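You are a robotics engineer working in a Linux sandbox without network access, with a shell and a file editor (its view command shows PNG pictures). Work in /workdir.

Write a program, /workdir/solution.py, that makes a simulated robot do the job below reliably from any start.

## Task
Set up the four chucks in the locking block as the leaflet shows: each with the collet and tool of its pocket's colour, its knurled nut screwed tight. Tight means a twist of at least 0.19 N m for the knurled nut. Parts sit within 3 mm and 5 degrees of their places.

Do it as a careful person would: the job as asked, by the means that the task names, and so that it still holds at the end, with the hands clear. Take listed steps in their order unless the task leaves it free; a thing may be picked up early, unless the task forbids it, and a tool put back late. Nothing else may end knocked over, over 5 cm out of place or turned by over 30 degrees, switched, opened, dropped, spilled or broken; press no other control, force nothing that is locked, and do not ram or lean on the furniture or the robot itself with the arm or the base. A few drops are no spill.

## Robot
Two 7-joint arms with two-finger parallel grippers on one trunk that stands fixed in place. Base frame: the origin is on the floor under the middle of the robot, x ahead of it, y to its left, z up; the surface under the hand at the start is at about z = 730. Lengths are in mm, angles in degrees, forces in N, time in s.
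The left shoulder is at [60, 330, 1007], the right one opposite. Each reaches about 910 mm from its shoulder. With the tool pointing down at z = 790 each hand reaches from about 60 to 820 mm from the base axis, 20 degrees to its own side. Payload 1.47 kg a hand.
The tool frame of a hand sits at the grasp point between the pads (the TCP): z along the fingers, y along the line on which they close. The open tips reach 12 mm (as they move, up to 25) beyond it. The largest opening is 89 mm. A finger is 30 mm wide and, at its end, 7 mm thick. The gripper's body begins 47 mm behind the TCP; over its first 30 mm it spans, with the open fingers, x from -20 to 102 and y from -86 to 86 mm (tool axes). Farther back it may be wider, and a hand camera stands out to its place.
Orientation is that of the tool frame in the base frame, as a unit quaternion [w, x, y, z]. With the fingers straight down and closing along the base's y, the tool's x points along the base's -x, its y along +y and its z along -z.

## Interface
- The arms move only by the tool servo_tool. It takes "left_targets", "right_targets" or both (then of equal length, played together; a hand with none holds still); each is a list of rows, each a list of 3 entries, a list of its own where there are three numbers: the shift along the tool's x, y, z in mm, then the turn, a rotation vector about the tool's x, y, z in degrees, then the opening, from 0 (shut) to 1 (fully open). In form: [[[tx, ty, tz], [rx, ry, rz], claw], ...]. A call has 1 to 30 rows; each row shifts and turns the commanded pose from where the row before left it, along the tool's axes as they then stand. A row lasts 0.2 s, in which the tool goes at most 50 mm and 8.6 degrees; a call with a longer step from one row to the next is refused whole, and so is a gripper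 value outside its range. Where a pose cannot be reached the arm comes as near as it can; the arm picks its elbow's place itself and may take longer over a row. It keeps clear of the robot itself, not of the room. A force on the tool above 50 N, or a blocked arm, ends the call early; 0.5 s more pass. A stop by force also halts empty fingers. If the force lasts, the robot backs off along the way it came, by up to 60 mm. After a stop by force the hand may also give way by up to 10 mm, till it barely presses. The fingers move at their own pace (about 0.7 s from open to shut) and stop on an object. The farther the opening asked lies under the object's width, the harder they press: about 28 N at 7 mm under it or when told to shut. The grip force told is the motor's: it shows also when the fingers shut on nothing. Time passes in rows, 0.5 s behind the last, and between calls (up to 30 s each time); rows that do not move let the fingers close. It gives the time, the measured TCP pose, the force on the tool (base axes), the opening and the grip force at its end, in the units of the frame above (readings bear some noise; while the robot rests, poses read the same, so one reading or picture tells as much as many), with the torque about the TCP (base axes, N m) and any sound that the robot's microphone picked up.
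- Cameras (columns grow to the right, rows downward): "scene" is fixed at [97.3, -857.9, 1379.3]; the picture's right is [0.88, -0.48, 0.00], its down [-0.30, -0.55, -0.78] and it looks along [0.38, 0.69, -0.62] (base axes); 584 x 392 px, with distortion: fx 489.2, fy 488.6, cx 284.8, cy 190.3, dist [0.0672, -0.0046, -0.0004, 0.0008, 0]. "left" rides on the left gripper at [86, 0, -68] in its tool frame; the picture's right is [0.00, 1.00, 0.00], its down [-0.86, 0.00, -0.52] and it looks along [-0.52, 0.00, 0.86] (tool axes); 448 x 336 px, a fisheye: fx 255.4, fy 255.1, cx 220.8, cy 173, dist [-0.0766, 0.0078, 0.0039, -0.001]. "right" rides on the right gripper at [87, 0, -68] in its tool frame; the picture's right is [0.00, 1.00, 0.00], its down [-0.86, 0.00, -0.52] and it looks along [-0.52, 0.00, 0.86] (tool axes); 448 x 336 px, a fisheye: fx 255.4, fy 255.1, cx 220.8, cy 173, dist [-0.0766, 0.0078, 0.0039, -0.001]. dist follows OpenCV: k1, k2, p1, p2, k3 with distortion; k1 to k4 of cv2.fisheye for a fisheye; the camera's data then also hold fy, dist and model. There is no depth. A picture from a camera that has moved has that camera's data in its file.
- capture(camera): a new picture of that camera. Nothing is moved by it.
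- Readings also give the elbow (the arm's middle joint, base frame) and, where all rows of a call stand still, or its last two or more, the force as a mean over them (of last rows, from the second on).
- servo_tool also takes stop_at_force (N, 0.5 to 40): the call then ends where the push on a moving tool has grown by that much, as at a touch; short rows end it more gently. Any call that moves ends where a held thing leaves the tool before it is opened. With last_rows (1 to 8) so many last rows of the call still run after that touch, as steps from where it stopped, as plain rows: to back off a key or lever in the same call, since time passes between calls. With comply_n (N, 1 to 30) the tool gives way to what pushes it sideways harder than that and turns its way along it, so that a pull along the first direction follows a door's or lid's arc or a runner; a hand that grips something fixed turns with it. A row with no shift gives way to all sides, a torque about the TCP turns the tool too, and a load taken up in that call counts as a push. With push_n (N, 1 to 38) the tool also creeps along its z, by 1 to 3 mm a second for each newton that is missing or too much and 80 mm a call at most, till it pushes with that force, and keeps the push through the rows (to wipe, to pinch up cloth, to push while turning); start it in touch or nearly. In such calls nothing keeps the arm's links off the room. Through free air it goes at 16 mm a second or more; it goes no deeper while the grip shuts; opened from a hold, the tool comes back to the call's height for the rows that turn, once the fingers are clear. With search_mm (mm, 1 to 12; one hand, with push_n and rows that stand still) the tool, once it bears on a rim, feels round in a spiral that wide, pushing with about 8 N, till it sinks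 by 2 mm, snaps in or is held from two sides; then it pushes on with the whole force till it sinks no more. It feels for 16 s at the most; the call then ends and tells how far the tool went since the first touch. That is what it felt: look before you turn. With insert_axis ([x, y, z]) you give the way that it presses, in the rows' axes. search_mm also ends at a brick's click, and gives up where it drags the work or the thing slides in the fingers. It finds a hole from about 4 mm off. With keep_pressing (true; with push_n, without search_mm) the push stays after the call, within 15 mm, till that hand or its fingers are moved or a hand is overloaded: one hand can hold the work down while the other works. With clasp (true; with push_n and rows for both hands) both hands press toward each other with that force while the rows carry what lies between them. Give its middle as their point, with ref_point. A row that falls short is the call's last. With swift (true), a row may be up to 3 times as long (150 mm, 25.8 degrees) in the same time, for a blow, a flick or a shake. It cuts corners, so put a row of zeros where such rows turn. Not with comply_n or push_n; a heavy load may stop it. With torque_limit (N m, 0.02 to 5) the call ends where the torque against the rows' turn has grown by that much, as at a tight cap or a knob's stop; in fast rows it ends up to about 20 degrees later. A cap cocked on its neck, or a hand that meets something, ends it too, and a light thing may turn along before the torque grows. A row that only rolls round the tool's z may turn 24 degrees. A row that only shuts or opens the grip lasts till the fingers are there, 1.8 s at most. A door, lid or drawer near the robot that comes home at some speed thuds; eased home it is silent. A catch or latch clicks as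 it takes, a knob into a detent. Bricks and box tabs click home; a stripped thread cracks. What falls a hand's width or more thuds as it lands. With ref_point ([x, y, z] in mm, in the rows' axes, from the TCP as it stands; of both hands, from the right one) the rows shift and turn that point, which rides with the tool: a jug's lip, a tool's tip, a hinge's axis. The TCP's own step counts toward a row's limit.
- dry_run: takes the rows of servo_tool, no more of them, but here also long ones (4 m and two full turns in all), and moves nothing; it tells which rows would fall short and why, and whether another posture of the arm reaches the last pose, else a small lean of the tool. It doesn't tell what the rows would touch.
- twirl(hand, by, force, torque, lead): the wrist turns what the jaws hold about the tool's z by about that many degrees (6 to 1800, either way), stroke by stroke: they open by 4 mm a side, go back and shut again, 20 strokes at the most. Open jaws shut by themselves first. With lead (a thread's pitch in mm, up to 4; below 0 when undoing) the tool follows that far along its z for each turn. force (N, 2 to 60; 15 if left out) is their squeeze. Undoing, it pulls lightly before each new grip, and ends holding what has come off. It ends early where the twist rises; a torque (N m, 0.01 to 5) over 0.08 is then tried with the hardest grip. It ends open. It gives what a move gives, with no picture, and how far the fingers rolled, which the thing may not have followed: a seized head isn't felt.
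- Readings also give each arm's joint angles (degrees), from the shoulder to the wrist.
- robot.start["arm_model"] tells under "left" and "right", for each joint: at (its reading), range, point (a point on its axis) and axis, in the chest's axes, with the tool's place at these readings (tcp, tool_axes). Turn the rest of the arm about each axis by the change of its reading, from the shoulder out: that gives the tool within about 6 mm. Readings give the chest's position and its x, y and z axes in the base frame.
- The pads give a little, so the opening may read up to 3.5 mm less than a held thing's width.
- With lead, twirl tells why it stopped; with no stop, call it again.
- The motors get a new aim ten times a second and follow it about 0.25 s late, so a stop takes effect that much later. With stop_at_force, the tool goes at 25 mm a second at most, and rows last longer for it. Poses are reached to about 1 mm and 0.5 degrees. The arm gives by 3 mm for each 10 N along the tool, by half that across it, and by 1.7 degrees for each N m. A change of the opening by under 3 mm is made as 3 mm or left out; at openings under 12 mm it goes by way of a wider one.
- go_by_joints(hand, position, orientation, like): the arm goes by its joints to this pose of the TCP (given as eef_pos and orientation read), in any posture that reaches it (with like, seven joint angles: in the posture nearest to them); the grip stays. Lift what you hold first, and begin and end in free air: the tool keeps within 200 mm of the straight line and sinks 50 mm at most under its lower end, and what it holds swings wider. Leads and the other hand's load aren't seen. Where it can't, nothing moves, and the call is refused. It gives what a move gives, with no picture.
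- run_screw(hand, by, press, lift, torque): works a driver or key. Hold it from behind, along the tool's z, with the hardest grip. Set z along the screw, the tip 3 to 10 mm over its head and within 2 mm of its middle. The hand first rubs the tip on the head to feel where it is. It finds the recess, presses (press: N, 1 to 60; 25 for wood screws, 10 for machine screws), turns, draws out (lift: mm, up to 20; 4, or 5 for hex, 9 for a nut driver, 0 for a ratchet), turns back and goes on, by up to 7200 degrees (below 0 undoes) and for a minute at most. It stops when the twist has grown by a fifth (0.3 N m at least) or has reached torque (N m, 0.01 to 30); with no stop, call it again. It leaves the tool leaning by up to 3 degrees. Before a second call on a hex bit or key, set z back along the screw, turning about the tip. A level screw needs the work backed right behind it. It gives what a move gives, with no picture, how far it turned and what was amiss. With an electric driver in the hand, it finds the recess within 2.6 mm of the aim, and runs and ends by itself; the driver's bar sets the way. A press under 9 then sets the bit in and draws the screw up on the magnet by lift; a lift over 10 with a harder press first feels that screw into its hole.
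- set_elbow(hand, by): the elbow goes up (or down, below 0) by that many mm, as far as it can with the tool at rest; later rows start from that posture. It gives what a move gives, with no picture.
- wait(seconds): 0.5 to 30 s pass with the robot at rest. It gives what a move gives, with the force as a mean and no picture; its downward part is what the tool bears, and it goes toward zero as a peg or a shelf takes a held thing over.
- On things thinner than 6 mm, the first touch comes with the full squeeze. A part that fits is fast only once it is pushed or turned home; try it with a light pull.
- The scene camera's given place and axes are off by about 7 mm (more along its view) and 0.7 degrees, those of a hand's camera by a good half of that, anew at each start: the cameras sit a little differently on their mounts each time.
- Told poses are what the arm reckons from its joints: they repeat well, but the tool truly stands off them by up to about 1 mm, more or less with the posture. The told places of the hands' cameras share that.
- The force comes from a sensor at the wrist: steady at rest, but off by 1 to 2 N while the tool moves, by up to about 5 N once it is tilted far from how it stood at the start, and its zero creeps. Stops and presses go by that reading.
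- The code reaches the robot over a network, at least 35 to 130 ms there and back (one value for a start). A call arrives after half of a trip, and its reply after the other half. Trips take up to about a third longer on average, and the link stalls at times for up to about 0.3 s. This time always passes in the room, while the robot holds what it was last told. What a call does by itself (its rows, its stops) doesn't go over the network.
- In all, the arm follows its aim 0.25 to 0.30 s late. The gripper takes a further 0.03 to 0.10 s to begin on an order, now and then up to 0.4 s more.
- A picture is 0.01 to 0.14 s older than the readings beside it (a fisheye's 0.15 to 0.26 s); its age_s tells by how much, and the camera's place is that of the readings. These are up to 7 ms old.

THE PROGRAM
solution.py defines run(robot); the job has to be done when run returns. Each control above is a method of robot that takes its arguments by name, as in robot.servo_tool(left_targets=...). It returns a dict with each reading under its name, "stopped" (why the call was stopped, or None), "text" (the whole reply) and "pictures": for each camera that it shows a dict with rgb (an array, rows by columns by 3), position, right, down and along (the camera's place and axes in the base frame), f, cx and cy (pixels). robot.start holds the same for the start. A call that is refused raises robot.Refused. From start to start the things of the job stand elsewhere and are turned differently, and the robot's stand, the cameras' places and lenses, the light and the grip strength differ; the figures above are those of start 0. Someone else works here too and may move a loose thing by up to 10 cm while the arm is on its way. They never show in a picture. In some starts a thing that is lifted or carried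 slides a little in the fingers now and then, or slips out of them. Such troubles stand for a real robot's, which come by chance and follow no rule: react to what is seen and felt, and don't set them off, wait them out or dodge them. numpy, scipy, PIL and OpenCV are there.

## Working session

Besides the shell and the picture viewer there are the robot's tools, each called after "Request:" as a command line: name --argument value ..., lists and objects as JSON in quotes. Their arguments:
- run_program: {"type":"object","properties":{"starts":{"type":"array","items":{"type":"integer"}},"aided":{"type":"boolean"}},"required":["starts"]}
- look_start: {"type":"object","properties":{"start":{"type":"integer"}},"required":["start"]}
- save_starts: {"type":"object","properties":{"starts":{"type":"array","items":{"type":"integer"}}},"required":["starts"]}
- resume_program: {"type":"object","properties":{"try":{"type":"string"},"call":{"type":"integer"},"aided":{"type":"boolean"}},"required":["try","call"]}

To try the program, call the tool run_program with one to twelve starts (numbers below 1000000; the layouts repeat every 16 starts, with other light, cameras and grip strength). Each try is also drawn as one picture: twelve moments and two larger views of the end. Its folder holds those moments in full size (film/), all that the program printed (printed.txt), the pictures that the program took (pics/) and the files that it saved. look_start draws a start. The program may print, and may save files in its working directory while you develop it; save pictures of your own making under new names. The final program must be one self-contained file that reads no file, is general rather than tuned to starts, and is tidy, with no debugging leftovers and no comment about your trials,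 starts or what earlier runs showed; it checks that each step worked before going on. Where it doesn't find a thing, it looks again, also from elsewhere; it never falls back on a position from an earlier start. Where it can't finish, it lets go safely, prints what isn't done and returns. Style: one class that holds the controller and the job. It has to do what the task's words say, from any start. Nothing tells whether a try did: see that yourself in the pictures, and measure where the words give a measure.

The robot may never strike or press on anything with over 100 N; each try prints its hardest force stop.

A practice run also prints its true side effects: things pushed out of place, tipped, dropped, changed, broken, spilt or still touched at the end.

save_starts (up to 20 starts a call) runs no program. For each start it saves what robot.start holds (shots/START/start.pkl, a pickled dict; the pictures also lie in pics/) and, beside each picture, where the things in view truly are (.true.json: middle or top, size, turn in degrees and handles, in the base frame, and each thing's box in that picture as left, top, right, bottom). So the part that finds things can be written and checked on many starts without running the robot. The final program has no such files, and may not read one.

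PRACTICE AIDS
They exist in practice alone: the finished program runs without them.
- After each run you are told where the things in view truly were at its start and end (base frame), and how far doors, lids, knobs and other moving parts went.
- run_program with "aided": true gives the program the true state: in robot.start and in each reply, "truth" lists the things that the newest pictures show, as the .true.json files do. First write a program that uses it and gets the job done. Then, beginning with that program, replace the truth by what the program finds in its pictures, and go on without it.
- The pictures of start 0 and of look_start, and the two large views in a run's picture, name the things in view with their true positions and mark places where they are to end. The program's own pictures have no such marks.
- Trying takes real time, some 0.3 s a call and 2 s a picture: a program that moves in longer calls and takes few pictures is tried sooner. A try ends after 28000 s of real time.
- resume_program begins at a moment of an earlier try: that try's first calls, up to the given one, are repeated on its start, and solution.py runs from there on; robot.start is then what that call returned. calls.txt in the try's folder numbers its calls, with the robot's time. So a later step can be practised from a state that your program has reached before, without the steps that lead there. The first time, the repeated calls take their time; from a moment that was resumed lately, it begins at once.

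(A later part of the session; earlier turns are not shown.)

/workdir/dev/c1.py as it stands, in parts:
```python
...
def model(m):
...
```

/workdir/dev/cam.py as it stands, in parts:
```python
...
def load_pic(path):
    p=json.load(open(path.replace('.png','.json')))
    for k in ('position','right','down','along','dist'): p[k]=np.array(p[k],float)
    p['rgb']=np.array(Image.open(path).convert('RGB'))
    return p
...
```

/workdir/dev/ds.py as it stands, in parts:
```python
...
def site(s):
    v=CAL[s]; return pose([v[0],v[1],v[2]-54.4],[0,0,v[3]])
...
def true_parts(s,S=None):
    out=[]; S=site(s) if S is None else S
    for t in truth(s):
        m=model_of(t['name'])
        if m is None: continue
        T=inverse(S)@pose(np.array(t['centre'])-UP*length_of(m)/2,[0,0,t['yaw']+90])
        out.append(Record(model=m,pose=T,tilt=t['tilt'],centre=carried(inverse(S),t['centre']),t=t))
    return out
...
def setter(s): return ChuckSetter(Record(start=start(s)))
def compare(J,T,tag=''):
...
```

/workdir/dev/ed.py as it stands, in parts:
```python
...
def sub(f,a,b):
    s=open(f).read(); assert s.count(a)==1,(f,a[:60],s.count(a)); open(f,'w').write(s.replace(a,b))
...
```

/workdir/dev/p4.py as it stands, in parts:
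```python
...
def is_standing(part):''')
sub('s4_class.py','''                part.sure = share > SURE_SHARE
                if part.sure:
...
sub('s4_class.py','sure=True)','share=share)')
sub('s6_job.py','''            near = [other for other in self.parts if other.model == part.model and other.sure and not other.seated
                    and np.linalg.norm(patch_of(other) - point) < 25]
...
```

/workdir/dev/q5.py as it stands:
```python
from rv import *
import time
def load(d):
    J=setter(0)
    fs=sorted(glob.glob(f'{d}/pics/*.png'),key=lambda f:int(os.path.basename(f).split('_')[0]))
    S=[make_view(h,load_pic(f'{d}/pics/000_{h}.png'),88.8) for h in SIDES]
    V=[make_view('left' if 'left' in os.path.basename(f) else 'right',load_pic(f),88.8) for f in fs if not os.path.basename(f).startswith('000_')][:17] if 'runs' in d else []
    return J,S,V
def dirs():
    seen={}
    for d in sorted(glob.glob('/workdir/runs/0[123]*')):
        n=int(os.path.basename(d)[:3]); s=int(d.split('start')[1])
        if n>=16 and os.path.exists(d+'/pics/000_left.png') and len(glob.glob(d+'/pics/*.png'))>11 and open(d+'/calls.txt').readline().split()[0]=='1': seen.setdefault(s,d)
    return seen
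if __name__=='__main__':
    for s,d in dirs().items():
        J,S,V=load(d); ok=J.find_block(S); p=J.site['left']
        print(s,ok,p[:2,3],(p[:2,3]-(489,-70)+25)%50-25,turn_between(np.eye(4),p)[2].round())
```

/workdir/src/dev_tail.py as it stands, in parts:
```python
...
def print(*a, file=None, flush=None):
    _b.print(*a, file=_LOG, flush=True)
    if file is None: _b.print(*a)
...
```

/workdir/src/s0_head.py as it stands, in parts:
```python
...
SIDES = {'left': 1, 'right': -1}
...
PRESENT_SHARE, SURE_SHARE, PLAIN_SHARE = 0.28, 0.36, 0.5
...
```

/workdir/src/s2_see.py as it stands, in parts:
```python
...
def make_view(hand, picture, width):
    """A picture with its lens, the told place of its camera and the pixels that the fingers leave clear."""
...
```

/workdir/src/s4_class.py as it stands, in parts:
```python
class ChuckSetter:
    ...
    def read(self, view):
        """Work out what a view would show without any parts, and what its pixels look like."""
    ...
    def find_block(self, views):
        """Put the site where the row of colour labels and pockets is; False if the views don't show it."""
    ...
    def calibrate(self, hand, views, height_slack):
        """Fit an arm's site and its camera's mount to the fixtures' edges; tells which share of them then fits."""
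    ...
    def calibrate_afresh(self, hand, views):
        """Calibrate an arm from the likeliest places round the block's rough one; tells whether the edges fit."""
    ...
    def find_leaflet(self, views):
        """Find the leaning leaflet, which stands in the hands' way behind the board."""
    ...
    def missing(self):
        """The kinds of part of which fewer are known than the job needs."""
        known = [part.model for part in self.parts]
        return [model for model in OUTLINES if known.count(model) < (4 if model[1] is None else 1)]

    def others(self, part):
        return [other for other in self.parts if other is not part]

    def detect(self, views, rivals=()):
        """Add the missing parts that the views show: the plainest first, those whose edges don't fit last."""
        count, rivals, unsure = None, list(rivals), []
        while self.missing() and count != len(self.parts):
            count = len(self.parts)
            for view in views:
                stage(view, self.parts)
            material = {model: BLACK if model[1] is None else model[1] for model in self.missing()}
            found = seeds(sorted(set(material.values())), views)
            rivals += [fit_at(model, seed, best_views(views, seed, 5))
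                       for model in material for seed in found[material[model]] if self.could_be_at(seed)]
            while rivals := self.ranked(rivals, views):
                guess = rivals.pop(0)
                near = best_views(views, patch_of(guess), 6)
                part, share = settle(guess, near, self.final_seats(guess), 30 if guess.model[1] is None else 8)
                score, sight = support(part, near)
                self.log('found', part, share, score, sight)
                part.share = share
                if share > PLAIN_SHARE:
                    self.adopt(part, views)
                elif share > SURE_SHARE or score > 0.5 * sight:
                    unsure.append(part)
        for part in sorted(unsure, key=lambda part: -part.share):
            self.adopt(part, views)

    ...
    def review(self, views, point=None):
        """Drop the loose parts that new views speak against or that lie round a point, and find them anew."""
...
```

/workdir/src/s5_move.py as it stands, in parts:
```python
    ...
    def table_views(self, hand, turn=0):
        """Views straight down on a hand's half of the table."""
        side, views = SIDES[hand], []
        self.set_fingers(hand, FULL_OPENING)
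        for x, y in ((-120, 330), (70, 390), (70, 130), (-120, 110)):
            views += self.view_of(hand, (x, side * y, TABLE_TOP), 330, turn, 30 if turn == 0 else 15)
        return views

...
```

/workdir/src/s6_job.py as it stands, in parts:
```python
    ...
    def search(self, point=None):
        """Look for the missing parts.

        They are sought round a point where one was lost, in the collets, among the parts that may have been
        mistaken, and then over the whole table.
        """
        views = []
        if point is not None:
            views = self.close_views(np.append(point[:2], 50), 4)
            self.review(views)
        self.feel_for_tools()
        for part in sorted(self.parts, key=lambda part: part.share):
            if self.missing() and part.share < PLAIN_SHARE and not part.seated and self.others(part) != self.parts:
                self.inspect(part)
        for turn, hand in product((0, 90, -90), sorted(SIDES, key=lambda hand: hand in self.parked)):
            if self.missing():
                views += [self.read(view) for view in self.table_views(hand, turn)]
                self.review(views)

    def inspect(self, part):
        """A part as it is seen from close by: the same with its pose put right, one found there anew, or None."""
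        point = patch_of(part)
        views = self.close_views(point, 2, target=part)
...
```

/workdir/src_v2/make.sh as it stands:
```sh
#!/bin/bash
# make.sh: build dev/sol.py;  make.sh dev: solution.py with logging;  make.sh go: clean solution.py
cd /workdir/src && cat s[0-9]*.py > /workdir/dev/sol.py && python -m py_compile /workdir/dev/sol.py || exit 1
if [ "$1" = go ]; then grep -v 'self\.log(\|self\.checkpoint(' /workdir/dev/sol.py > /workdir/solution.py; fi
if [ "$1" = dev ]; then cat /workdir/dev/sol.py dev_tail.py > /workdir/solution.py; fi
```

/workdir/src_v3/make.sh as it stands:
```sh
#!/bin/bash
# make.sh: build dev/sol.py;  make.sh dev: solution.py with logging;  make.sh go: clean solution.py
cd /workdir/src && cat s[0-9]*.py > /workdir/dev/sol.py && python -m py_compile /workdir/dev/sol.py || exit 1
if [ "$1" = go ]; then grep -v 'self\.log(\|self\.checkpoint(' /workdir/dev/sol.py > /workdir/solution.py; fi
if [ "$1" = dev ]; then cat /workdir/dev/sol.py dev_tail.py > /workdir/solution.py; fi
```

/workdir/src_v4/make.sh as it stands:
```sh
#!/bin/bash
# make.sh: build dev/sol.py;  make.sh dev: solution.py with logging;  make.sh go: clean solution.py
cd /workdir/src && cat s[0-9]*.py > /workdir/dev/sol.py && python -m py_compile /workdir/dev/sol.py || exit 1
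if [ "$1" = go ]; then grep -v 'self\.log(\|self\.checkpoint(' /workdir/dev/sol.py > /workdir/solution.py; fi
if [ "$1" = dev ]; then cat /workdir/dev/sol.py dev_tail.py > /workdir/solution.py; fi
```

```bash
cd /workdir/dev; cat > p5.py <<'EOF'
from ed import *
sub('s6_job.py','''        for part in sorted(self.parts, key=lambda part: part.share):
            if self.missing() and part.share < PLAIN_SHARE and not part.seated and self.others(part) != self.parts:
                self.inspect(part)
''','''        for part in sorted(self.parts, key=lambda part: part.share):
            if self.missing() and part.share < PLAIN_SHARE and not part.seated:
                self.inspect(part)
''')
EOF
python p5.py; ../src/make.sh dev; grep -n "share" ../src/s6_job.py | head -30; cat > r1.py <<'EOF'
# offline detection on stored surveys
from q5 import *
import sys
D=dirs(); D[1127]='/workdir/runs/037_start127'; D[1121]='/workdir/runs/037_start121'; D[1133]='/workdir/runs/037_start133'; D[1138]='/workdir/runs/037_start138'
keys=[k for k in D if k>=100][::-1]
keys=keys[int(sys.argv[1])::2]
for k in keys:
    d=D[k]; s=int(d.split('start')[1]); t0=time.time()
    J=setter(0)
    fs=[f for f in sorted(glob.glob(f'{d}/pics/*.png'),key=lambda f:int(os.path.basename(f).split('_')[0])) if not os.path.basename(f).startswith('000_')]
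    hs=['left' if 'left' in os.path.basename(f) else 'right' for f in fs]
    n=hs.index('right')+9
    V=[make_view(h,load_pic(f'{d}/pics/000_{h}.png'),88.8) for h in SIDES]+[make_view(h,load_pic(f),88.8) for h,f in zip(hs[:n],fs[:n])]
    if not J.find_block(V): print(k,'no block'); continue
    for h in SIDES:
        J.site[h]=J.site['left'].copy(); own=[v for v in V if v.hand==h]; ok=J.calibrate_afresh(h,own); J.site[h][2,3]=742; J.calibrate(h,own,0.01)
    J.find_leaflet([J.read(v) for v in V]); J.detect([J.read(v) for v in V])
    out=compare(J,true_parts(s%16))
    print(k,n,'%.0fs'%(time.time()-t0),[o for o in out if isinstance(o,str)],'weak',[(p.model,round(p.share,2)) for p in J.parts if p.share<0.5],flush=True)
EOF
export OMP_NUM_THREADS=1; (timeout 560 python r1.py 0 > o0.txt 2>&1 &); timeout 560 python r1.py 1 > o1.txt 2>&1; sleep 5; cat o0.txt o1.txt
```

```text
219:        fit, share = far if far[1] > near[1] + 0.12 else near
221:        self.log('track', part, fit, share, score, sight)
222:        if share < PRESENT_SHARE and score <= 0.5 * sight:
387:        fit, share = polish(part, [view], (0.4, 0.4, 3, 1, 1, 1), reaches=(6, 4, 3, 2))
389:        self.log('check', part, fit, share, score, sight)
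390:        return part_gap(fit, part) < 3.2 and share > PRESENT_SHARE and sight > 50 and score > 0.05 * sight
453:        for part in sorted(self.parts, key=lambda part: part.share):
454:            if self.missing() and part.share < PLAIN_SHARE and not part.seated:
470:            near = [other for other in self.parts if other.model == part.model and other.share > SURE_SHARE
1138 18 42s [] weak []
1121 18 46s [] weak []
139 17 39s [] weak []
137 18 55s [] weak []
135 18 40s [] weak []
Traceback (most recent call last):
  File "/workdir/dev/r1.py", line 12, in <module>
    n=hs.index('right')+9
      ~~~~~~~~^^^^^^^^^
ValueError: 'right' is not in list
1133 18 43s [] weak []
1127 18 45s [] weak []
138 18 43s [] weak []
136 17 49s [] weak []
134 18 38s [] weak []
132 17 31s [] weak []
130 17 31s [] weak []
128 17 30s [] weak []
126 17 30s [] weak []
124 18 32s [] weak []
122 18 32s [] weak []
120 17 30s [] weak []
118 18 32s [] weak []
116 17 30s [] weak []
114 17 31s [] weak []
```

```bash
cd /workdir/dev; pkill -f r1.py; sed -i "s/^keys=keys\[int(sys.argv\[1\])::2\]/keys=[k for k in keys if k<133 and (k%2 or k<114)][int(sys.argv[1])::2]/" r1.py; export OMP_NUM_THREADS=1; (timeout 560 python r1.py 0 > o0.txt 2>&1 &); timeout 560 python r1.py 1 > o1.txt 2>&1; sleep 5; cat o0.txt o1.txt
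```

```text
131 18 37s [] weak []
127 18 34s [] weak []
123 17 32s [] weak []
119 18 33s [] weak []
115 18 38s [] weak [(('chuck', None), np.float64(0.39))]
112 17 30s [] weak []
110 17 38s [" MISSED ('tool', 2) [  41. -255.   37.] tilt 0", " MISSED ('collet', 2) [-190.  385.   15.] tilt 0", " EXTRA ('tool', 2) [-182.  381.   33.] 0"] weak []
108 18 38s [] weak []
106 18 33s [] weak []
104 17 33s [] weak []
102 18 32s [] weak []
129 18 36s [] weak []
125 18 39s [] weak []
121 18 35s [] weak []
117 18 32s [] weak []
113 18 31s [] weak []
111 18 36s [] weak []
109 18 43s [] weak []
107 17 41s [" MISSED ('chuck', None) [-11. 421.  12.] tilt 93"] weak [(('chuck', None), np.float64(0.5))]
105 18 33s [] weak []
103 18 34s [] weak []
101 18 31s [] weak []
```

```bash
cd /workdir/dev; cat > p6.py <<'EOF'
from ed import *
sub('s6_job.py','''        for part in sorted(self.parts, key=lambda part: part.share):
            if self.missing() and part.share < PLAIN_SHARE and not part.seated:
                self.inspect(part)
''','')
sub('s6_job.py','''                views += [self.read(view) for view in self.table_views(hand, turn)]
                self.review(views)
''','''                views += [self.read(view) for view in self.table_views(hand, turn)]
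                self.review(views)
        for part in sorted(self.parts, key=lambda part: part.share):
            if not part.seated and any(colour == part.model[1] for _, colour in self.missing()):
                self.inspect(part)
''')
sub('s6_job.py','''        They are sought round a point where one was lost, in the collets, among the parts that may have been
        mistaken, and then over the whole table.
''','''        They are sought round a point where one was lost, in the collets, over the whole table, and last among
        the loose parts of their colour, for which they may have been mistaken.
''')
EOF
python p6.py; ../src/make.sh dev; sed -e 's/^keys=\[k for k in keys if.*/keys=[int(a) for a in sys.argv[1:]]; ChuckSetter.log=lambda s,tag,p,*a: print("  ",tag,p.model,centre_of(p).round(),angle_between(p.pose[:3,2],UP).round(),np.round(a,2))/' r1.py > r2.py; OMP_NUM_THREADS=1 python r2.py 110 107; grep -n "found" ../runs/029_start110/log.txt | head -20
```

```text
   found ('chuck', None) [ 69. 391.  46.] 0.0 [   0.75  985.86 1712.23]
   found ('chuck', None) [ 31. 183.  46.] 23.0 [   0.66 1187.06 1605.44]
   found ('nut', None) [-142. -326.   11.] 0.0 [   0.74  761.34 1344.14]
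   found ('nut', None) [ -39. -411.    7.] 28.0 [   0.66  631.97 1328.31]
   found ('chuck', None) [-202.  194.   34.] 0.0 [   0.6   729.17 1224.83]
   found ('nut', None) [-203. -190.    6.] 26.0 [   0.63  786.72 1253.19]
   found ('chuck', None) [-50. 330.  49.] 0.0 [   0.68  578.99 1039.1 ]
   found ('nut', None) [ 112. -413.    6.] 25.0 [   0.59  491.29 1240.96]
   found ('tool', 2) [-182.  381.   33.] 172.0 [  0.53  32.26 259.44]
   found ('collet', 1) [-139. -126.   17.] 0.0 [  0.78 406.49 582.6 ]
   found ('collet', 3) [-123.    2.   17.] 0.0 [  0.75 368.55 521.95]
   found ('collet', 0) [  8. 397.  17.] 0.0 [  0.65 349.34 400.57]
   found ('tool', 3) [  40. -205.   41.] 0.0 [  0.69 157.35 317.07]
   found ('tool', 1) [  41. -356.   47.] 0.0 [  0.77 130.11 206.18]
   found ('tool', 0) [  41. -306.   46.] 0.0 [  0.82 127.91 209.47]
110 17 31s [" MISSED ('tool', 2) [  41. -255.   37.] tilt 0", " MISSED ('collet', 2) [-190.  385.   15.] tilt 0", " EXTRA ('tool', 2) [-182.  381.   33.] 0"] weak []
   found ('chuck', None) [-39. 412.  34.] 2.0 [   0.5  1100.37 1677.3 ]
   found ('chuck', None) [119. 282.  46.] 0.0 [   0.63 1178.31 1942.68]
   found ('chuck', None) [-25. 429.  15.] 85.0 [   0.31  929.29 2133.42]
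   found ('nut', None) [ -30. -263.   11.] 0.0 [   0.83  847.26 1339.62]
   found ('nut', None) [-137. -219.   11.] 0.0 [   0.82  841.54 1258.21]
   found ('nut', None) [ 113. -196.   11.] 0.0 [   0.8   784.61 1365.8 ]
   found ('chuck', None) [-50. 331.  49.] 0.0 [   0.62  620.02 1077.48]
   found ('collet', 1) [-210.  130.   -1.] 81.0 [  0.57 581.53 626.36]
   found ('nut', None) [-202. -366.    8.] 26.0 [   0.6   406.99 1289.1 ]
   found ('collet', 0) [-183.   13.   17.] 0.0 [  0.73 463.25 627.21]
   found ('collet', 2) [-108.  109.   17.] 0.0 [  0.73 421.47 553.63]
   found ('collet', 3) [-110.   -8.   17.] 0.0 [  0.71 336.38 523.53]
   found ('tool', 1) [  40. -356.   47.] 0.0 [  0.82 196.09 274.44]
   found ('tool', 3) [  40. -205.   41.] 0.0 [  0.71 167.67 309.17]
   found ('tool', 0) [  40. -306.   46.] 0.0 [  0.86 150.37 233.17]
   found ('tool', 2) [  40. -256.   39.] 0.0 [  0.83 110.55 221.7 ]
   found ('chuck', None) [-39. 411.  34.] 2.0 [   0.48  926.89 1417.32]
   found ('chuck', None) [-19. 427.  17.] 66.0 [   0.31  668.44 1808.56]
107 17 34s [" MISSED ('chuck', None) [-11. 421.  12.] tilt 93"] weak [(('chuck', None), np.float64(0.5))]
23:#84 t125 found chuck: [ 31. 183.  46.] at [ 31.5 182.6  45.8] tilt 23 0.67 1219 1660
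24:#84 t125 found chuck: [ 69. 391.  46.] at [ 69.1 391.3  46.4] tilt 0 0.75 988 1714
25:#84 t125 found nut: [-142. -326.   11.] at [-142.  -326.4   11.2] tilt 0 0.73 775 1318
26:#84 t125 found chuck: [-202.  194.   34.] at [-202.1  194.3   34.4] tilt 0 0.60 734 1226
27:#84 t125 found nut: [ -38. -411.    7.] at [ -38.5 -410.9    7. ] tilt 28 0.65 573 1301
28:#84 t125 found nut: [-203. -190.    6.] at [-203.  -190.3    6.2] tilt 26 0.63 796 1253
29:#84 t125 found chuck: [-50. 330.  49.] at [-49.9 330.2  49.4] tilt 0 0.68 580 1039
30:#84 t125 found nut: [ 112. -413.    7.] at [ 111.7 -413.4    6.5] tilt 25 0.59 474 1152
31:#84 t125 found yellow collet: [-139. -126.   17.] at [-139.1 -126.2   17.2] tilt 0 0.77 403 583
32:#84 t125 found blue collet: [-123.    2.   17.] at [-123.1    2.1   17.2] tilt 0 0.75 366 522
33:#84 t125 found red collet: [  8. 397.  17.] at [  7.9 397.5  17.2] tilt 0 0.66 344 395
34:#84 t125 found yellow tool: [  40. -356.   47.] at [  40.5 -355.6   47.1] tilt 0 0.81 180 266
35:#84 t125 found blue tool: [  40. -205.   41.] at [  40.1 -205.1   40.9] tilt 0 0.69 155 317
36:#84 t125 found red tool: [  40. -306.   46.] at [  40.4 -305.9   46. ] tilt 0 0.84 133 240
37:#84 t125 found green tool: [  40. -255.   39.] at [  40.2 -255.4   39. ] tilt 0 0.77 108 246
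58:#130 t207 found green collet: [-189.  385.   17.] at [-188.7  385.    17.3] tilt 0 0.78 459 625
64:#142 t226 found chuck: [ 32. 183.  46.] at [ 31.6 182.5  45.5] tilt 24 0.57 1356 1839
275:#621 t824 found nut: [ -39. -411.    7.] at [ -38.6 -411.     7.1] tilt 26 0.64 856 1338
298:#686 t907 found nut: [-203. -190.    7.] at [-203.  -190.3    6.5] tilt 24 0.66 925 1368
319:#729 t971 found nut: [ 112. -414.    6.] at [ 111.5 -413.5    6.4] tilt 24 0.61 717 1335
```

```bash
cd /workdir/dev; cat > p7.py <<'EOF'
from ed import *
sub('s4_class.py','''                if share > PLAIN_SHARE:
''','''                if share > PLAIN_SHARE and score > 0.25 * sight:
''')
EOF
python p7.py; ../src/make.sh dev; OMP_NUM_THREADS=1 python r2.py 110 | tail -9; ls slip.txt blind.txt resume.txt
```

```text
   found ('tool', 2) [-182.  381.   33.] 172.0 [  0.53  32.26 259.44]
   found ('collet', 1) [-139. -126.   17.] 0.0 [  0.78 406.49 582.6 ]
   found ('collet', 3) [-123.    2.   17.] 0.0 [  0.75 368.55 521.95]
   found ('collet', 0) [  8. 397.  17.] 0.0 [  0.65 349.34 400.57]
   found ('tool', 3) [  40. -205.   41.] 0.0 [  0.69 157.35 317.07]
   found ('tool', 1) [  41. -356.   47.] 0.0 [  0.77 130.11 206.18]
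   found ('tool', 0) [  41. -306.   46.] 0.0 [  0.82 127.91 209.47]
   found ('tool', 2) [  40. -255.   39.] 0.0 [  0.78 107.61 240.44]
110 17 31s [" MISSED ('collet', 2) [-190.  385.   15.] tilt 0"] weak []
ls: cannot access 'slip.txt': No such file or directory
ls: cannot access 'blind.txt': No such file or directory
ls: cannot access 'resume.txt': No such file or directory
```

Request:
run_program --starts '[127,133,121,138,107,110,115,111]' --aided true

```text
start 127: the program ran to its end; ended at 1479 s after 817 calls; force stops 0; side effects: none; picture: runs/040_start127/film.png
truly, at the start (base frame, mm): collet chuck middle [746.0, 51.0, 788.0], turned -14.0 degrees; red collet middle [563.0, -67.0, 759.0], turned -103.0 degrees; twist drill middle [679.0, -425.0, 788.0], turned -90.0 degrees; collet chuck middle [459.0, 99.0, 788.0], turned -136.0 degrees; yellow collet middle [765.0, 226.0, 759.0], turned 83.0 degrees; reamer middle [679.0, -475.0, 789.0], turned -90.0 degrees; collet chuck middle [589.0, 125.0, 791.0], turned -90.0 degrees; green collet middle [694.0, 265.0, 759.0], turned 30.0 degrees; edge finder middle [679.0, -375.0, 781.0], turned -90.0 degrees; collet chuck middle [746.0, 131.0, 788.0], turned -132.0 degrees; blue collet middle [519.0, -34.0, 759.0], turned -16.0 degrees; spot drill middle [679.0, -325.0, 783.0], turned -90.0 degrees; knurled nut middle [537.0, -156.0, 753.0], turned -128.0 degrees; knurled nut middle [435.0, -45.0, 748.0], turned -18.0 degrees; knurled nut middle [681.0, -535.0, 748.0], turned 105.0 degrees; knurled nut middle [456.0, -513.0, 750.0], turned -46.0 degrees
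truly, at the end (base frame, mm): collet chuck middle [639.0, -158.0, 794.0], turned -91.0 degrees; red collet middle [640.0, -8.0, 835.0], turned -81.0 degrees; twist drill middle [640.0, -8.0, 864.0], turned -60.0 degrees; collet chuck middle [639.0, -83.0, 794.0], turned -89.0 degrees; yellow collet middle [640.0, -83.0, 835.0], turned 67.0 degrees; reamer middle [640.0, -83.0, 865.0], turned -62.0 degrees; collet chuck middle [639.0, -233.0, 794.0], turned -90.0 degrees; green collet middle [639.0, -158.0, 835.0], turned 70.0 degrees; edge finder middle [639.0, -158.0, 857.0], turned -79.0 degrees; collet chuck middle [639.0, -8.0, 794.0], turned -88.0 degrees; blue collet middle [639.0, -233.0, 835.0], turned -54.0 degrees; spot drill middle [639.0, -233.0, 859.0], turned -91.0 degrees; knurled nut middle [639.0, -158.0, 841.0], turned -179.0 degrees; knurled nut middle [639.0, -233.0, 841.0], turned -9.0 degrees; knurled nut middle [639.0, -83.0, 841.0], turned -150.0 degrees; knurled nut middle [639.0, -8.0, 841.0], turned 52.0 degrees
   #776 STOP twirl: the twist at the wrist rose to the torque asked for
   #788 STOP twirl: the twist at the wrist rose to the torque asked for
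   #802 STOP twirl: the twist at the wrist rose to the torque asked for
   #813 STOP twirl: the twist at the wrist rose to the torque asked for
All four chucks are set up and their nuts are tight.
real 1012 s

start 133: the program ran to its end; ended at 1549 s after 885 calls; force stops 0; side effects: none; picture: runs/040_start133/film.png
truly, at the start (base frame, mm): collet chuck middle [456.0, 295.0, 788.0], turned 177.0 degrees; red collet middle [641.0, 273.0, 759.0], turned 119.0 degrees; twist drill middle [679.0, -225.0, 788.0], turned -90.0 degrees; collet chuck middle [753.0, 436.0, 788.0], turned -159.0 degrees; yellow collet middle [450.0, 26.0, 759.0], turned 39.0 degrees; reamer middle [679.0, -275.0, 789.0], turned -90.0 degrees; collet chuck middle [497.0, 103.0, 788.0], turned 74.0 degrees; green collet middle [551.0, 99.0, 759.0], turned 90.0 degrees; edge finder middle [679.0, -175.0, 781.0], turned -90.0 degrees; collet chuck middle [433.0, 474.0, 776.0], turned 143.0 degrees; blue collet middle [751.0, 351.0, 759.0], turned -142.0 degrees; spot drill middle [679.0, -125.0, 783.0], turned -90.0 degrees; knurled nut middle [530.0, 37.0, 753.0], turned -105.0 degrees; knurled nut middle [746.0, 41.0, 753.0], turned -165.0 degrees; knurled nut middle [751.0, -183.0, 753.0], turned -159.0 degrees; knurled nut middle [595.0, -271.0, 753.0], turned -112.0 degrees
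truly, at the end (base frame, mm): collet chuck middle [639.0, -33.0, 794.0], turned 90.0 degrees; red collet middle [639.0, 193.0, 835.0], turned 142.0 degrees; twist drill middle [639.0, 193.0, 864.0], turned -62.0 degrees; collet chuck middle [639.0, 117.0, 794.0], turned -88.0 degrees; yellow collet middle [638.0, 118.0, 835.0], turned 39.0 degrees; reamer middle [639.0, 117.0, 865.0], turned -60.0 degrees; collet chuck middle [639.0, 192.0, 794.0], turned 92.0 degrees; green collet middle [639.0, 43.0, 835.0], turned 129.0 degrees; edge finder middle [639.0, 43.0, 857.0], turned -75.0 degrees; collet chuck middle [639.0, 42.0, 794.0], turned 92.0 degrees; blue collet middle [639.0, -32.0, 835.0], turned -176.0 degrees; spot drill middle [639.0, -32.0, 859.0], turned -91.0 degrees; knurled nut middle [639.0, 192.0, 841.0], turned -101.0 degrees; knurled nut middle [639.0, 117.0, 841.0], turned -165.0 degrees; knurled nut middle [639.0, 42.0, 841.0], turned -143.0 degrees; knurled nut middle [639.0, -33.0, 841.0], turned -91.0 degrees
Trouble: the red collet is no longer where it was
   #834 STOP twirl: the twist at the wrist rose to the torque asked for
   #848 STOP twirl: the twist at the wrist rose to the torque asked for
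   #864 STOP twirl: the twist at the wrist rose to the torque asked for
   #880 STOP twirl: the twist at the wrist rose to the torque asked for
All four chucks are set up and their nuts are tight.
real 1070 s

start 121: the program ran to its end; ended at 1484 s after 839 calls; force stops 0; side effects: none; picture: runs/040_start121/film.png
truly, at the start (base frame, mm): collet chuck middle [516.0, 24.0, 788.0], turned -41.0 degrees; red collet middle [458.0, -45.0, 759.0], turned 119.0 degrees; twist drill middle [679.0, -375.0, 788.0], turned -90.0 degrees; collet chuck middle [759.0, 260.0, 788.0], turned -45.0 degrees; yellow collet middle [691.0, 345.0, 747.0], turned -152.0 degrees; reamer middle [679.0, -425.0, 789.0], turned -90.0 degrees; collet chuck middle [549.0, 319.0, 788.0], turned -117.0 degrees; green collet middle [434.0, 151.0, 747.0], turned -25.0 degrees; edge finder middle [679.0, -325.0, 781.0], turned -90.0 degrees; collet chuck middle [719.0, 47.0, 788.0], turned -94.0 degrees; blue collet middle [528.0, 184.0, 759.0], turned -50.0 degrees; spot drill middle [679.0, -275.0, 783.0], turned -90.0 degrees; knurled nut middle [543.0, -107.0, 753.0], turned 143.0 degrees; knurled nut middle [506.0, -412.0, 753.0], turned -150.0 degrees; knurled nut middle [596.0, -478.0, 750.0], turned -25.0 degrees; knurled nut middle [454.0, -243.0, 753.0], turned 150.0 degrees
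truly, at the end (base frame, mm): collet chuck middle [639.0, -183.0, 794.0], turned -88.0 degrees; red collet middle [639.0, 42.0, 835.0], turned 129.0 degrees; twist drill middle [639.0, 42.0, 864.0], turned -61.0 degrees; collet chuck middle [639.0, -108.0, 794.0], turned -88.0 degrees; yellow collet middle [639.0, -33.0, 835.0], turned 173.0 degrees; reamer middle [639.0, -32.0, 865.0], turned -76.0 degrees; collet chuck middle [639.0, 42.0, 794.0], turned -89.0 degrees; green collet middle [639.0, -107.0, 835.0], turned -35.0 degrees; edge finder middle [639.0, -107.0, 857.0], turned -75.0 degrees; collet chuck middle [639.0, -33.0, 794.0], turned -88.0 degrees; blue collet middle [639.0, -182.0, 835.0], turned -50.0 degrees; spot drill middle [639.0, -182.0, 859.0], turned -90.0 degrees; knurled nut middle [639.0, -108.0, 841.0], turned 74.0 degrees; knurled nut middle [639.0, -183.0, 841.0], turned -136.0 degrees; knurled nut middle [639.0, 42.0, 841.0], turned 77.0 degrees; knurled nut middle [639.0, -33.0, 841.0], turned 165.0 degrees
   #788 STOP twirl: the twist at the wrist rose to the torque asked for
   #800 STOP twirl: the twist at the wrist rose to the torque asked for
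   #818 STOP twirl: the twist at the wrist rose to the torque asked for
   #834 STOP twirl: the twist at the wrist rose to the torque asked for
All four chucks are set up and their nuts are tight.
real 1043 s

start 138: the program ran to its end; ended at 1436 s after 814 calls; force stops 0; side effects: none; picture: runs/040_start138/film.png
truly, at the start (base frame, mm): collet chuck middle [424.0, 15.0, 788.0], turned -70.0 degrees; red collet middle [533.0, 270.0, 759.0], turned -103.0 degrees; twist drill middle [579.0, -425.0, 788.0], turned -90.0 degrees; collet chuck middle [628.0, 292.0, 776.0], turned -11.0 degrees; yellow collet middle [460.0, -103.0, 759.0], turned 94.0 degrees; reamer middle [579.0, -475.0, 789.0], turned -90.0 degrees; collet chuck middle [645.0, 22.0, 788.0], turned -141.0 degrees; green collet middle [370.0, 271.0, 759.0], turned 100.0 degrees; edge finder middle [579.0, -375.0, 781.0], turned -90.0 degrees; collet chuck middle [657.0, 202.0, 788.0], turned 144.0 degrees; blue collet middle [649.0, -71.0, 759.0], turned 119.0 degrees; spot drill middle [579.0, -325.0, 783.0], turned -90.0 degrees; knurled nut middle [444.0, -514.0, 753.0], turned -147.0 degrees; knurled nut middle [378.0, -127.0, 753.0], turned 119.0 degrees; knurled nut middle [666.0, -387.0, 753.0], turned -116.0 degrees; knurled nut middle [384.0, -331.0, 753.0], turned -162.0 degrees
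truly, at the end (base frame, mm): collet chuck middle [539.0, -8.0, 794.0], turned -88.0 degrees; red collet middle [539.0, -8.0, 835.0], turned -60.0 degrees; twist drill middle [539.0, -8.0, 864.0], turned -79.0 degrees; collet chuck middle [539.0, -83.0, 794.0], turned -89.0 degrees; yellow collet middle [539.0, -82.0, 835.0], turned 63.0 degrees; reamer middle [539.0, -82.0, 865.0], turned -63.0 degrees; collet chuck middle [539.0, -233.0, 794.0], turned -90.0 degrees; green collet middle [539.0, -157.0, 835.0], turned 69.0 degrees; edge finder middle [540.0, -157.0, 857.0], turned -76.0 degrees; collet chuck middle [539.0, -158.0, 794.0], turned 92.0 degrees; blue collet middle [539.0, -232.0, 835.0], turned 123.0 degrees; spot drill middle [539.0, -232.0, 859.0], turned -92.0 degrees; knurled nut middle [539.0, -83.0, 841.0], turned -118.0 degrees; knurled nut middle [539.0, -158.0, 841.0], turned 116.0 degrees; knurled nut middle [539.0, -8.0, 841.0], turned -84.0 degrees; knurled nut middle [539.0, -233.0, 841.0], turned -159.0 degrees
   #755 STOP twirl: the twist at the wrist rose to the torque asked for
   #770 STOP twirl: the twist at the wrist rose to the torque asked for
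   #790 STOP twirl: the twist at the wrist rose to the torque asked for
   #810 STOP twirl: the twist at the wrist rose to the torque asked for
All four chucks are set up and their nuts are tight.
real 1044 s

start 107: the program ran to its end; ended at 1467 s after 812 calls; force stops 0; side effects: none; picture: runs/040_start107/film.png
truly, at the start (base frame, mm): collet chuck middle [439.0, 410.0, 791.0], turned -90.0 degrees; red collet middle [306.0, 93.0, 759.0], turned -174.0 degrees; twist drill middle [529.0, -225.0, 788.0], turned -90.0 degrees; collet chuck middle [479.0, 500.0, 754.0], turned -169.0 degrees; yellow collet middle [279.0, 210.0, 741.0], turned 73.0 degrees; reamer middle [529.0, -275.0, 789.0], turned -90.0 degrees; collet chuck middle [450.0, 490.0, 776.0], turned -76.0 degrees; green collet middle [381.0, 189.0, 759.0], turned 55.0 degrees; edge finder middle [529.0, -175.0, 781.0], turned -90.0 degrees; collet chuck middle [608.0, 361.0, 788.0], turned 67.0 degrees; blue collet middle [379.0, 72.0, 759.0], turned -109.0 degrees; spot drill middle [529.0, -125.0, 783.0], turned -90.0 degrees; knurled nut middle [602.0, -116.0, 753.0], turned 173.0 degrees; knurled nut middle [459.0, -182.0, 753.0], turned -49.0 degrees; knurled nut middle [352.0, -138.0, 753.0], turned -21.0 degrees; knurled nut middle [287.0, -287.0, 748.0], turned -167.0 degrees
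truly, at the end (base frame, mm): collet chuck middle [489.0, 117.0, 794.0], turned -92.0 degrees; red collet middle [488.0, 192.0, 835.0], turned -162.0 degrees; twist drill middle [488.0, 192.0, 864.0], turned -64.0 degrees; collet chuck middle [489.0, -33.0, 794.0], turned 91.0 degrees; yellow collet middle [488.0, 117.0, 835.0], turned -46.0 degrees; reamer middle [488.0, 117.0, 865.0], turned -64.0 degrees; collet chuck middle [489.0, 42.0, 794.0], turned -89.0 degrees; green collet middle [489.0, 42.0, 835.0], turned 69.0 degrees; edge finder middle [489.0, 42.0, 857.0], turned -76.0 degrees; collet chuck middle [489.0, 192.0, 794.0], turned 88.0 degrees; blue collet middle [489.0, -32.0, 835.0], turned -110.0 degrees; spot drill middle [489.0, -32.0, 859.0], turned -90.0 degrees; knurled nut middle [489.0, 192.0, 841.0], turned 170.0 degrees; knurled nut middle [489.0, -33.0, 841.0], turned -49.0 degrees; knurled nut middle [489.0, 42.0, 841.0], turned -15.0 degrees; knurled nut middle [489.0, 117.0, 841.0], turned 161.0 degrees
   #765 STOP twirl: the twist at the wrist rose to the torque asked for
   #775 STOP twirl: the twist at the wrist rose to the torque asked for
   #787 STOP twirl: the twist at the wrist rose to the torque asked for
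   #807 STOP twirl: the twist at the wrist rose to the torque asked for
All four chucks are set up and their nuts are tight.
real 1019 s

start 110: the program ran to its end; ended at 1514 s after 837 calls; force stops 0; side effects: none; picture: runs/040_start110/film.png
truly, at the start (base frame, mm): collet chuck middle [439.0, 360.0, 791.0], turned -90.0 degrees; red collet middle [497.0, 427.0, 759.0], turned 136.0 degrees; twist drill middle [529.0, -275.0, 788.0], turned -90.0 degrees; collet chuck middle [558.0, 421.0, 788.0], turned -14.0 degrees; yellow collet middle [350.0, -96.0, 759.0], turned -121.0 degrees; reamer middle [529.0, -325.0, 789.0], turned -90.0 degrees; collet chuck middle [520.0, 212.0, 787.0], turned -175.0 degrees; green collet middle [300.0, 415.0, 759.0], turned -91.0 degrees; edge finder middle [529.0, -225.0, 781.0], turned -90.0 degrees; collet chuck middle [287.0, 224.0, 776.0], turned -44.0 degrees; blue collet middle [366.0, 32.0, 759.0], turned -110.0 degrees; spot drill middle [529.0, -175.0, 783.0], turned -90.0 degrees; knurled nut middle [286.0, -160.0, 748.0], turned -15.0 degrees; knurled nut middle [347.0, -296.0, 753.0], turned 30.0 degrees; knurled nut middle [600.0, -383.0, 748.0], turned -172.0 degrees; knurled nut middle [450.0, -381.0, 749.0], turned -24.0 degrees
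truly, at the end (base frame, mm): collet chuck middle [489.0, 67.0, 794.0], turned -89.0 degrees; red collet middle [489.0, 142.0, 835.0], turned 39.0 degrees; twist drill middle [489.0, 143.0, 864.0], turned -63.0 degrees; collet chuck middle [489.0, -83.0, 794.0], turned -91.0 degrees; yellow collet middle [490.0, 68.0, 835.0], turned -118.0 degrees; reamer middle [490.0, 68.0, 865.0], turned -61.0 degrees; collet chuck middle [489.0, 142.0, 794.0], turned -90.0 degrees; green collet middle [490.0, -8.0, 835.0], turned -137.0 degrees; edge finder middle [490.0, -8.0, 857.0], turned -77.0 degrees; collet chuck middle [489.0, -8.0, 794.0], turned -89.0 degrees; blue collet middle [489.0, -83.0, 835.0], turned -115.0 degrees; spot drill middle [489.0, -83.0, 859.0], turned -78.0 degrees; knurled nut middle [489.0, 142.0, 841.0], turned -28.0 degrees; knurled nut middle [489.0, -83.0, 841.0], turned 47.0 degrees; knurled nut middle [489.0, 67.0, 841.0], turned -37.0 degrees; knurled nut middle [489.0, -8.0, 841.0], turned 95.0 degrees
   #789 STOP twirl: the twist at the wrist rose to the torque asked for
   #802 STOP twirl: the twist at the wrist rose to the torque asked for
   #819 STOP twirl: the twist at the wrist rose to the torque asked for
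   #832 STOP twirl: the twist at the wrist rose to the torque asked for
All four chucks are set up and their nuts are tight.
real 1038 s

start 115: the program ran to its end; ended at 1549 s after 936 calls; force stops 0; side effects: none; picture: runs/040_start115/film.png
truly, at the start (base frame, mm): collet chuck middle [675.0, -43.0, 788.0], turned -162.0 degrees; red collet middle [458.0, -132.0, 759.0], turned -99.0 degrees; twist drill middle [629.0, -425.0, 788.0], turned -90.0 degrees; collet chuck middle [428.0, 271.0, 788.0], turned 155.0 degrees; yellow collet middle [419.0, -21.0, 759.0], turned -89.0 degrees; reamer middle [629.0, -475.0, 789.0], turned -90.0 degrees; collet chuck middle [539.0, 125.0, 791.0], turned -90.0 degrees; green collet middle [686.0, 118.0, 759.0], turned 15.0 degrees; edge finder middle [629.0, -375.0, 781.0], turned -90.0 degrees; collet chuck middle [610.0, 62.0, 786.0], turned 180.0 degrees; blue collet middle [715.0, 20.0, 759.0], turned 84.0 degrees; spot drill middle [629.0, -325.0, 783.0], turned -90.0 degrees; knurled nut middle [684.0, -165.0, 753.0], turned -53.0 degrees; knurled nut middle [387.0, -140.0, 749.0], turned 80.0 degrees; knurled nut middle [442.0, -508.0, 753.0], turned 62.0 degrees; knurled nut middle [440.0, -227.0, 753.0], turned 113.0 degrees
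truly, at the end (base frame, mm): collet chuck middle [589.0, -233.0, 794.0], turned -88.0 degrees; red collet middle [590.0, -8.0, 835.0], turned -99.0 degrees; twist drill middle [590.0, -8.0, 864.0], turned -61.0 degrees; collet chuck middle [589.0, -82.0, 794.0], turned 91.0 degrees; yellow collet middle [590.0, -83.0, 835.0], turned -81.0 degrees; reamer middle [589.0, -82.0, 865.0], turned -59.0 degrees; collet chuck middle [589.0, -158.0, 794.0], turned -90.0 degrees; green collet middle [589.0, -158.0, 835.0], turned -23.0 degrees; edge finder middle [589.0, -158.0, 857.0], turned -77.0 degrees; collet chuck middle [589.0, -8.0, 794.0], turned -89.0 degrees; blue collet middle [590.0, -232.0, 835.0], turned 72.0 degrees; spot drill middle [590.0, -232.0, 859.0], turned -90.0 degrees; knurled nut middle [589.0, -233.0, 841.0], turned -56.0 degrees; knurled nut middle [589.0, -82.0, 841.0], turned -93.0 degrees; knurled nut middle [589.0, -8.0, 841.0], turned 116.0 degrees; knurled nut middle [589.0, -158.0, 841.0], turned 112.0 degrees
   #888 STOP twirl: the twist at the wrist rose to the torque asked for
   #902 STOP twirl: the twist at the wrist rose to the torque asked for
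   #918 STOP twirl: the twist at the wrist rose to the torque asked for
   #932 STOP twirl: the twist at the wrist rose to the torque asked for
All four chucks are set up and their nuts are tight.
real 1042 s

start 111: the program ran to its end; ended at 1529 s after 842 calls; force stops 0; side effects: none; picture: runs/040_start111/film.png
truly, at the start (base frame, mm): collet chuck middle [746.0, 51.0, 788.0], turned -14.0 degrees; red collet middle [563.0, -67.0, 759.0], turned -103.0 degrees; twist drill middle [679.0, -425.0, 788.0], turned -90.0 degrees; collet chuck middle [459.0, 99.0, 788.0], turned -136.0 degrees; yellow collet middle [765.0, 226.0, 759.0], turned 83.0 degrees; reamer middle [679.0, -475.0, 789.0], turned -90.0 degrees; collet chuck middle [589.0, 125.0, 791.0], turned -90.0 degrees; green collet middle [694.0, 265.0, 759.0], turned 30.0 degrees; edge finder middle [679.0, -375.0, 781.0], turned -90.0 degrees; collet chuck middle [746.0, 131.0, 788.0], turned -132.0 degrees; blue collet middle [519.0, -34.0, 759.0], turned -16.0 degrees; spot drill middle [679.0, -325.0, 783.0], turned -90.0 degrees; knurled nut middle [537.0, -156.0, 753.0], turned -128.0 degrees; knurled nut middle [435.0, -45.0, 748.0], turned -18.0 degrees; knurled nut middle [681.0, -536.0, 748.0], turned 105.0 degrees; knurled nut middle [456.0, -514.0, 750.0], turned -46.0 degrees
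truly, at the end (base frame, mm): collet chuck middle [639.0, -158.0, 794.0], turned -88.0 degrees; red collet middle [640.0, -8.0, 835.0], turned -84.0 degrees; twist drill middle [640.0, -8.0, 864.0], turned -63.0 degrees; collet chuck middle [639.0, -83.0, 794.0], turned -90.0 degrees; yellow collet middle [640.0, -83.0, 835.0], turned 67.0 degrees; reamer middle [640.0, -83.0, 865.0], turned -63.0 degrees; collet chuck middle [639.0, -233.0, 794.0], turned -91.0 degrees; green collet middle [640.0, -158.0, 835.0], turned 67.0 degrees; edge finder middle [640.0, -158.0, 857.0], turned -75.0 degrees; collet chuck middle [639.0, -8.0, 794.0], turned -91.0 degrees; blue collet middle [639.0, -232.0, 835.0], turned -53.0 degrees; spot drill middle [639.0, -232.0, 859.0], turned -93.0 degrees; knurled nut middle [639.0, -158.0, 841.0], turned -174.0 degrees; knurled nut middle [639.0, -233.0, 841.0], turned -2.0 degrees; knurled nut middle [639.0, -83.0, 841.0], turned -147.0 degrees; knurled nut middle [639.0, -8.0, 841.0], turned 106.0 degrees
   #789 STOP twirl: the twist at the wrist rose to the torque asked for
   #802 STOP twirl: the twist at the wrist rose to the torque asked for
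   #821 STOP twirl: the twist at the wrist rose to the torque asked for
   #837 STOP twirl: the twist at the wrist rose to the torque asked for
All four chucks are set up and their nuts are tight.
real 998 s
```

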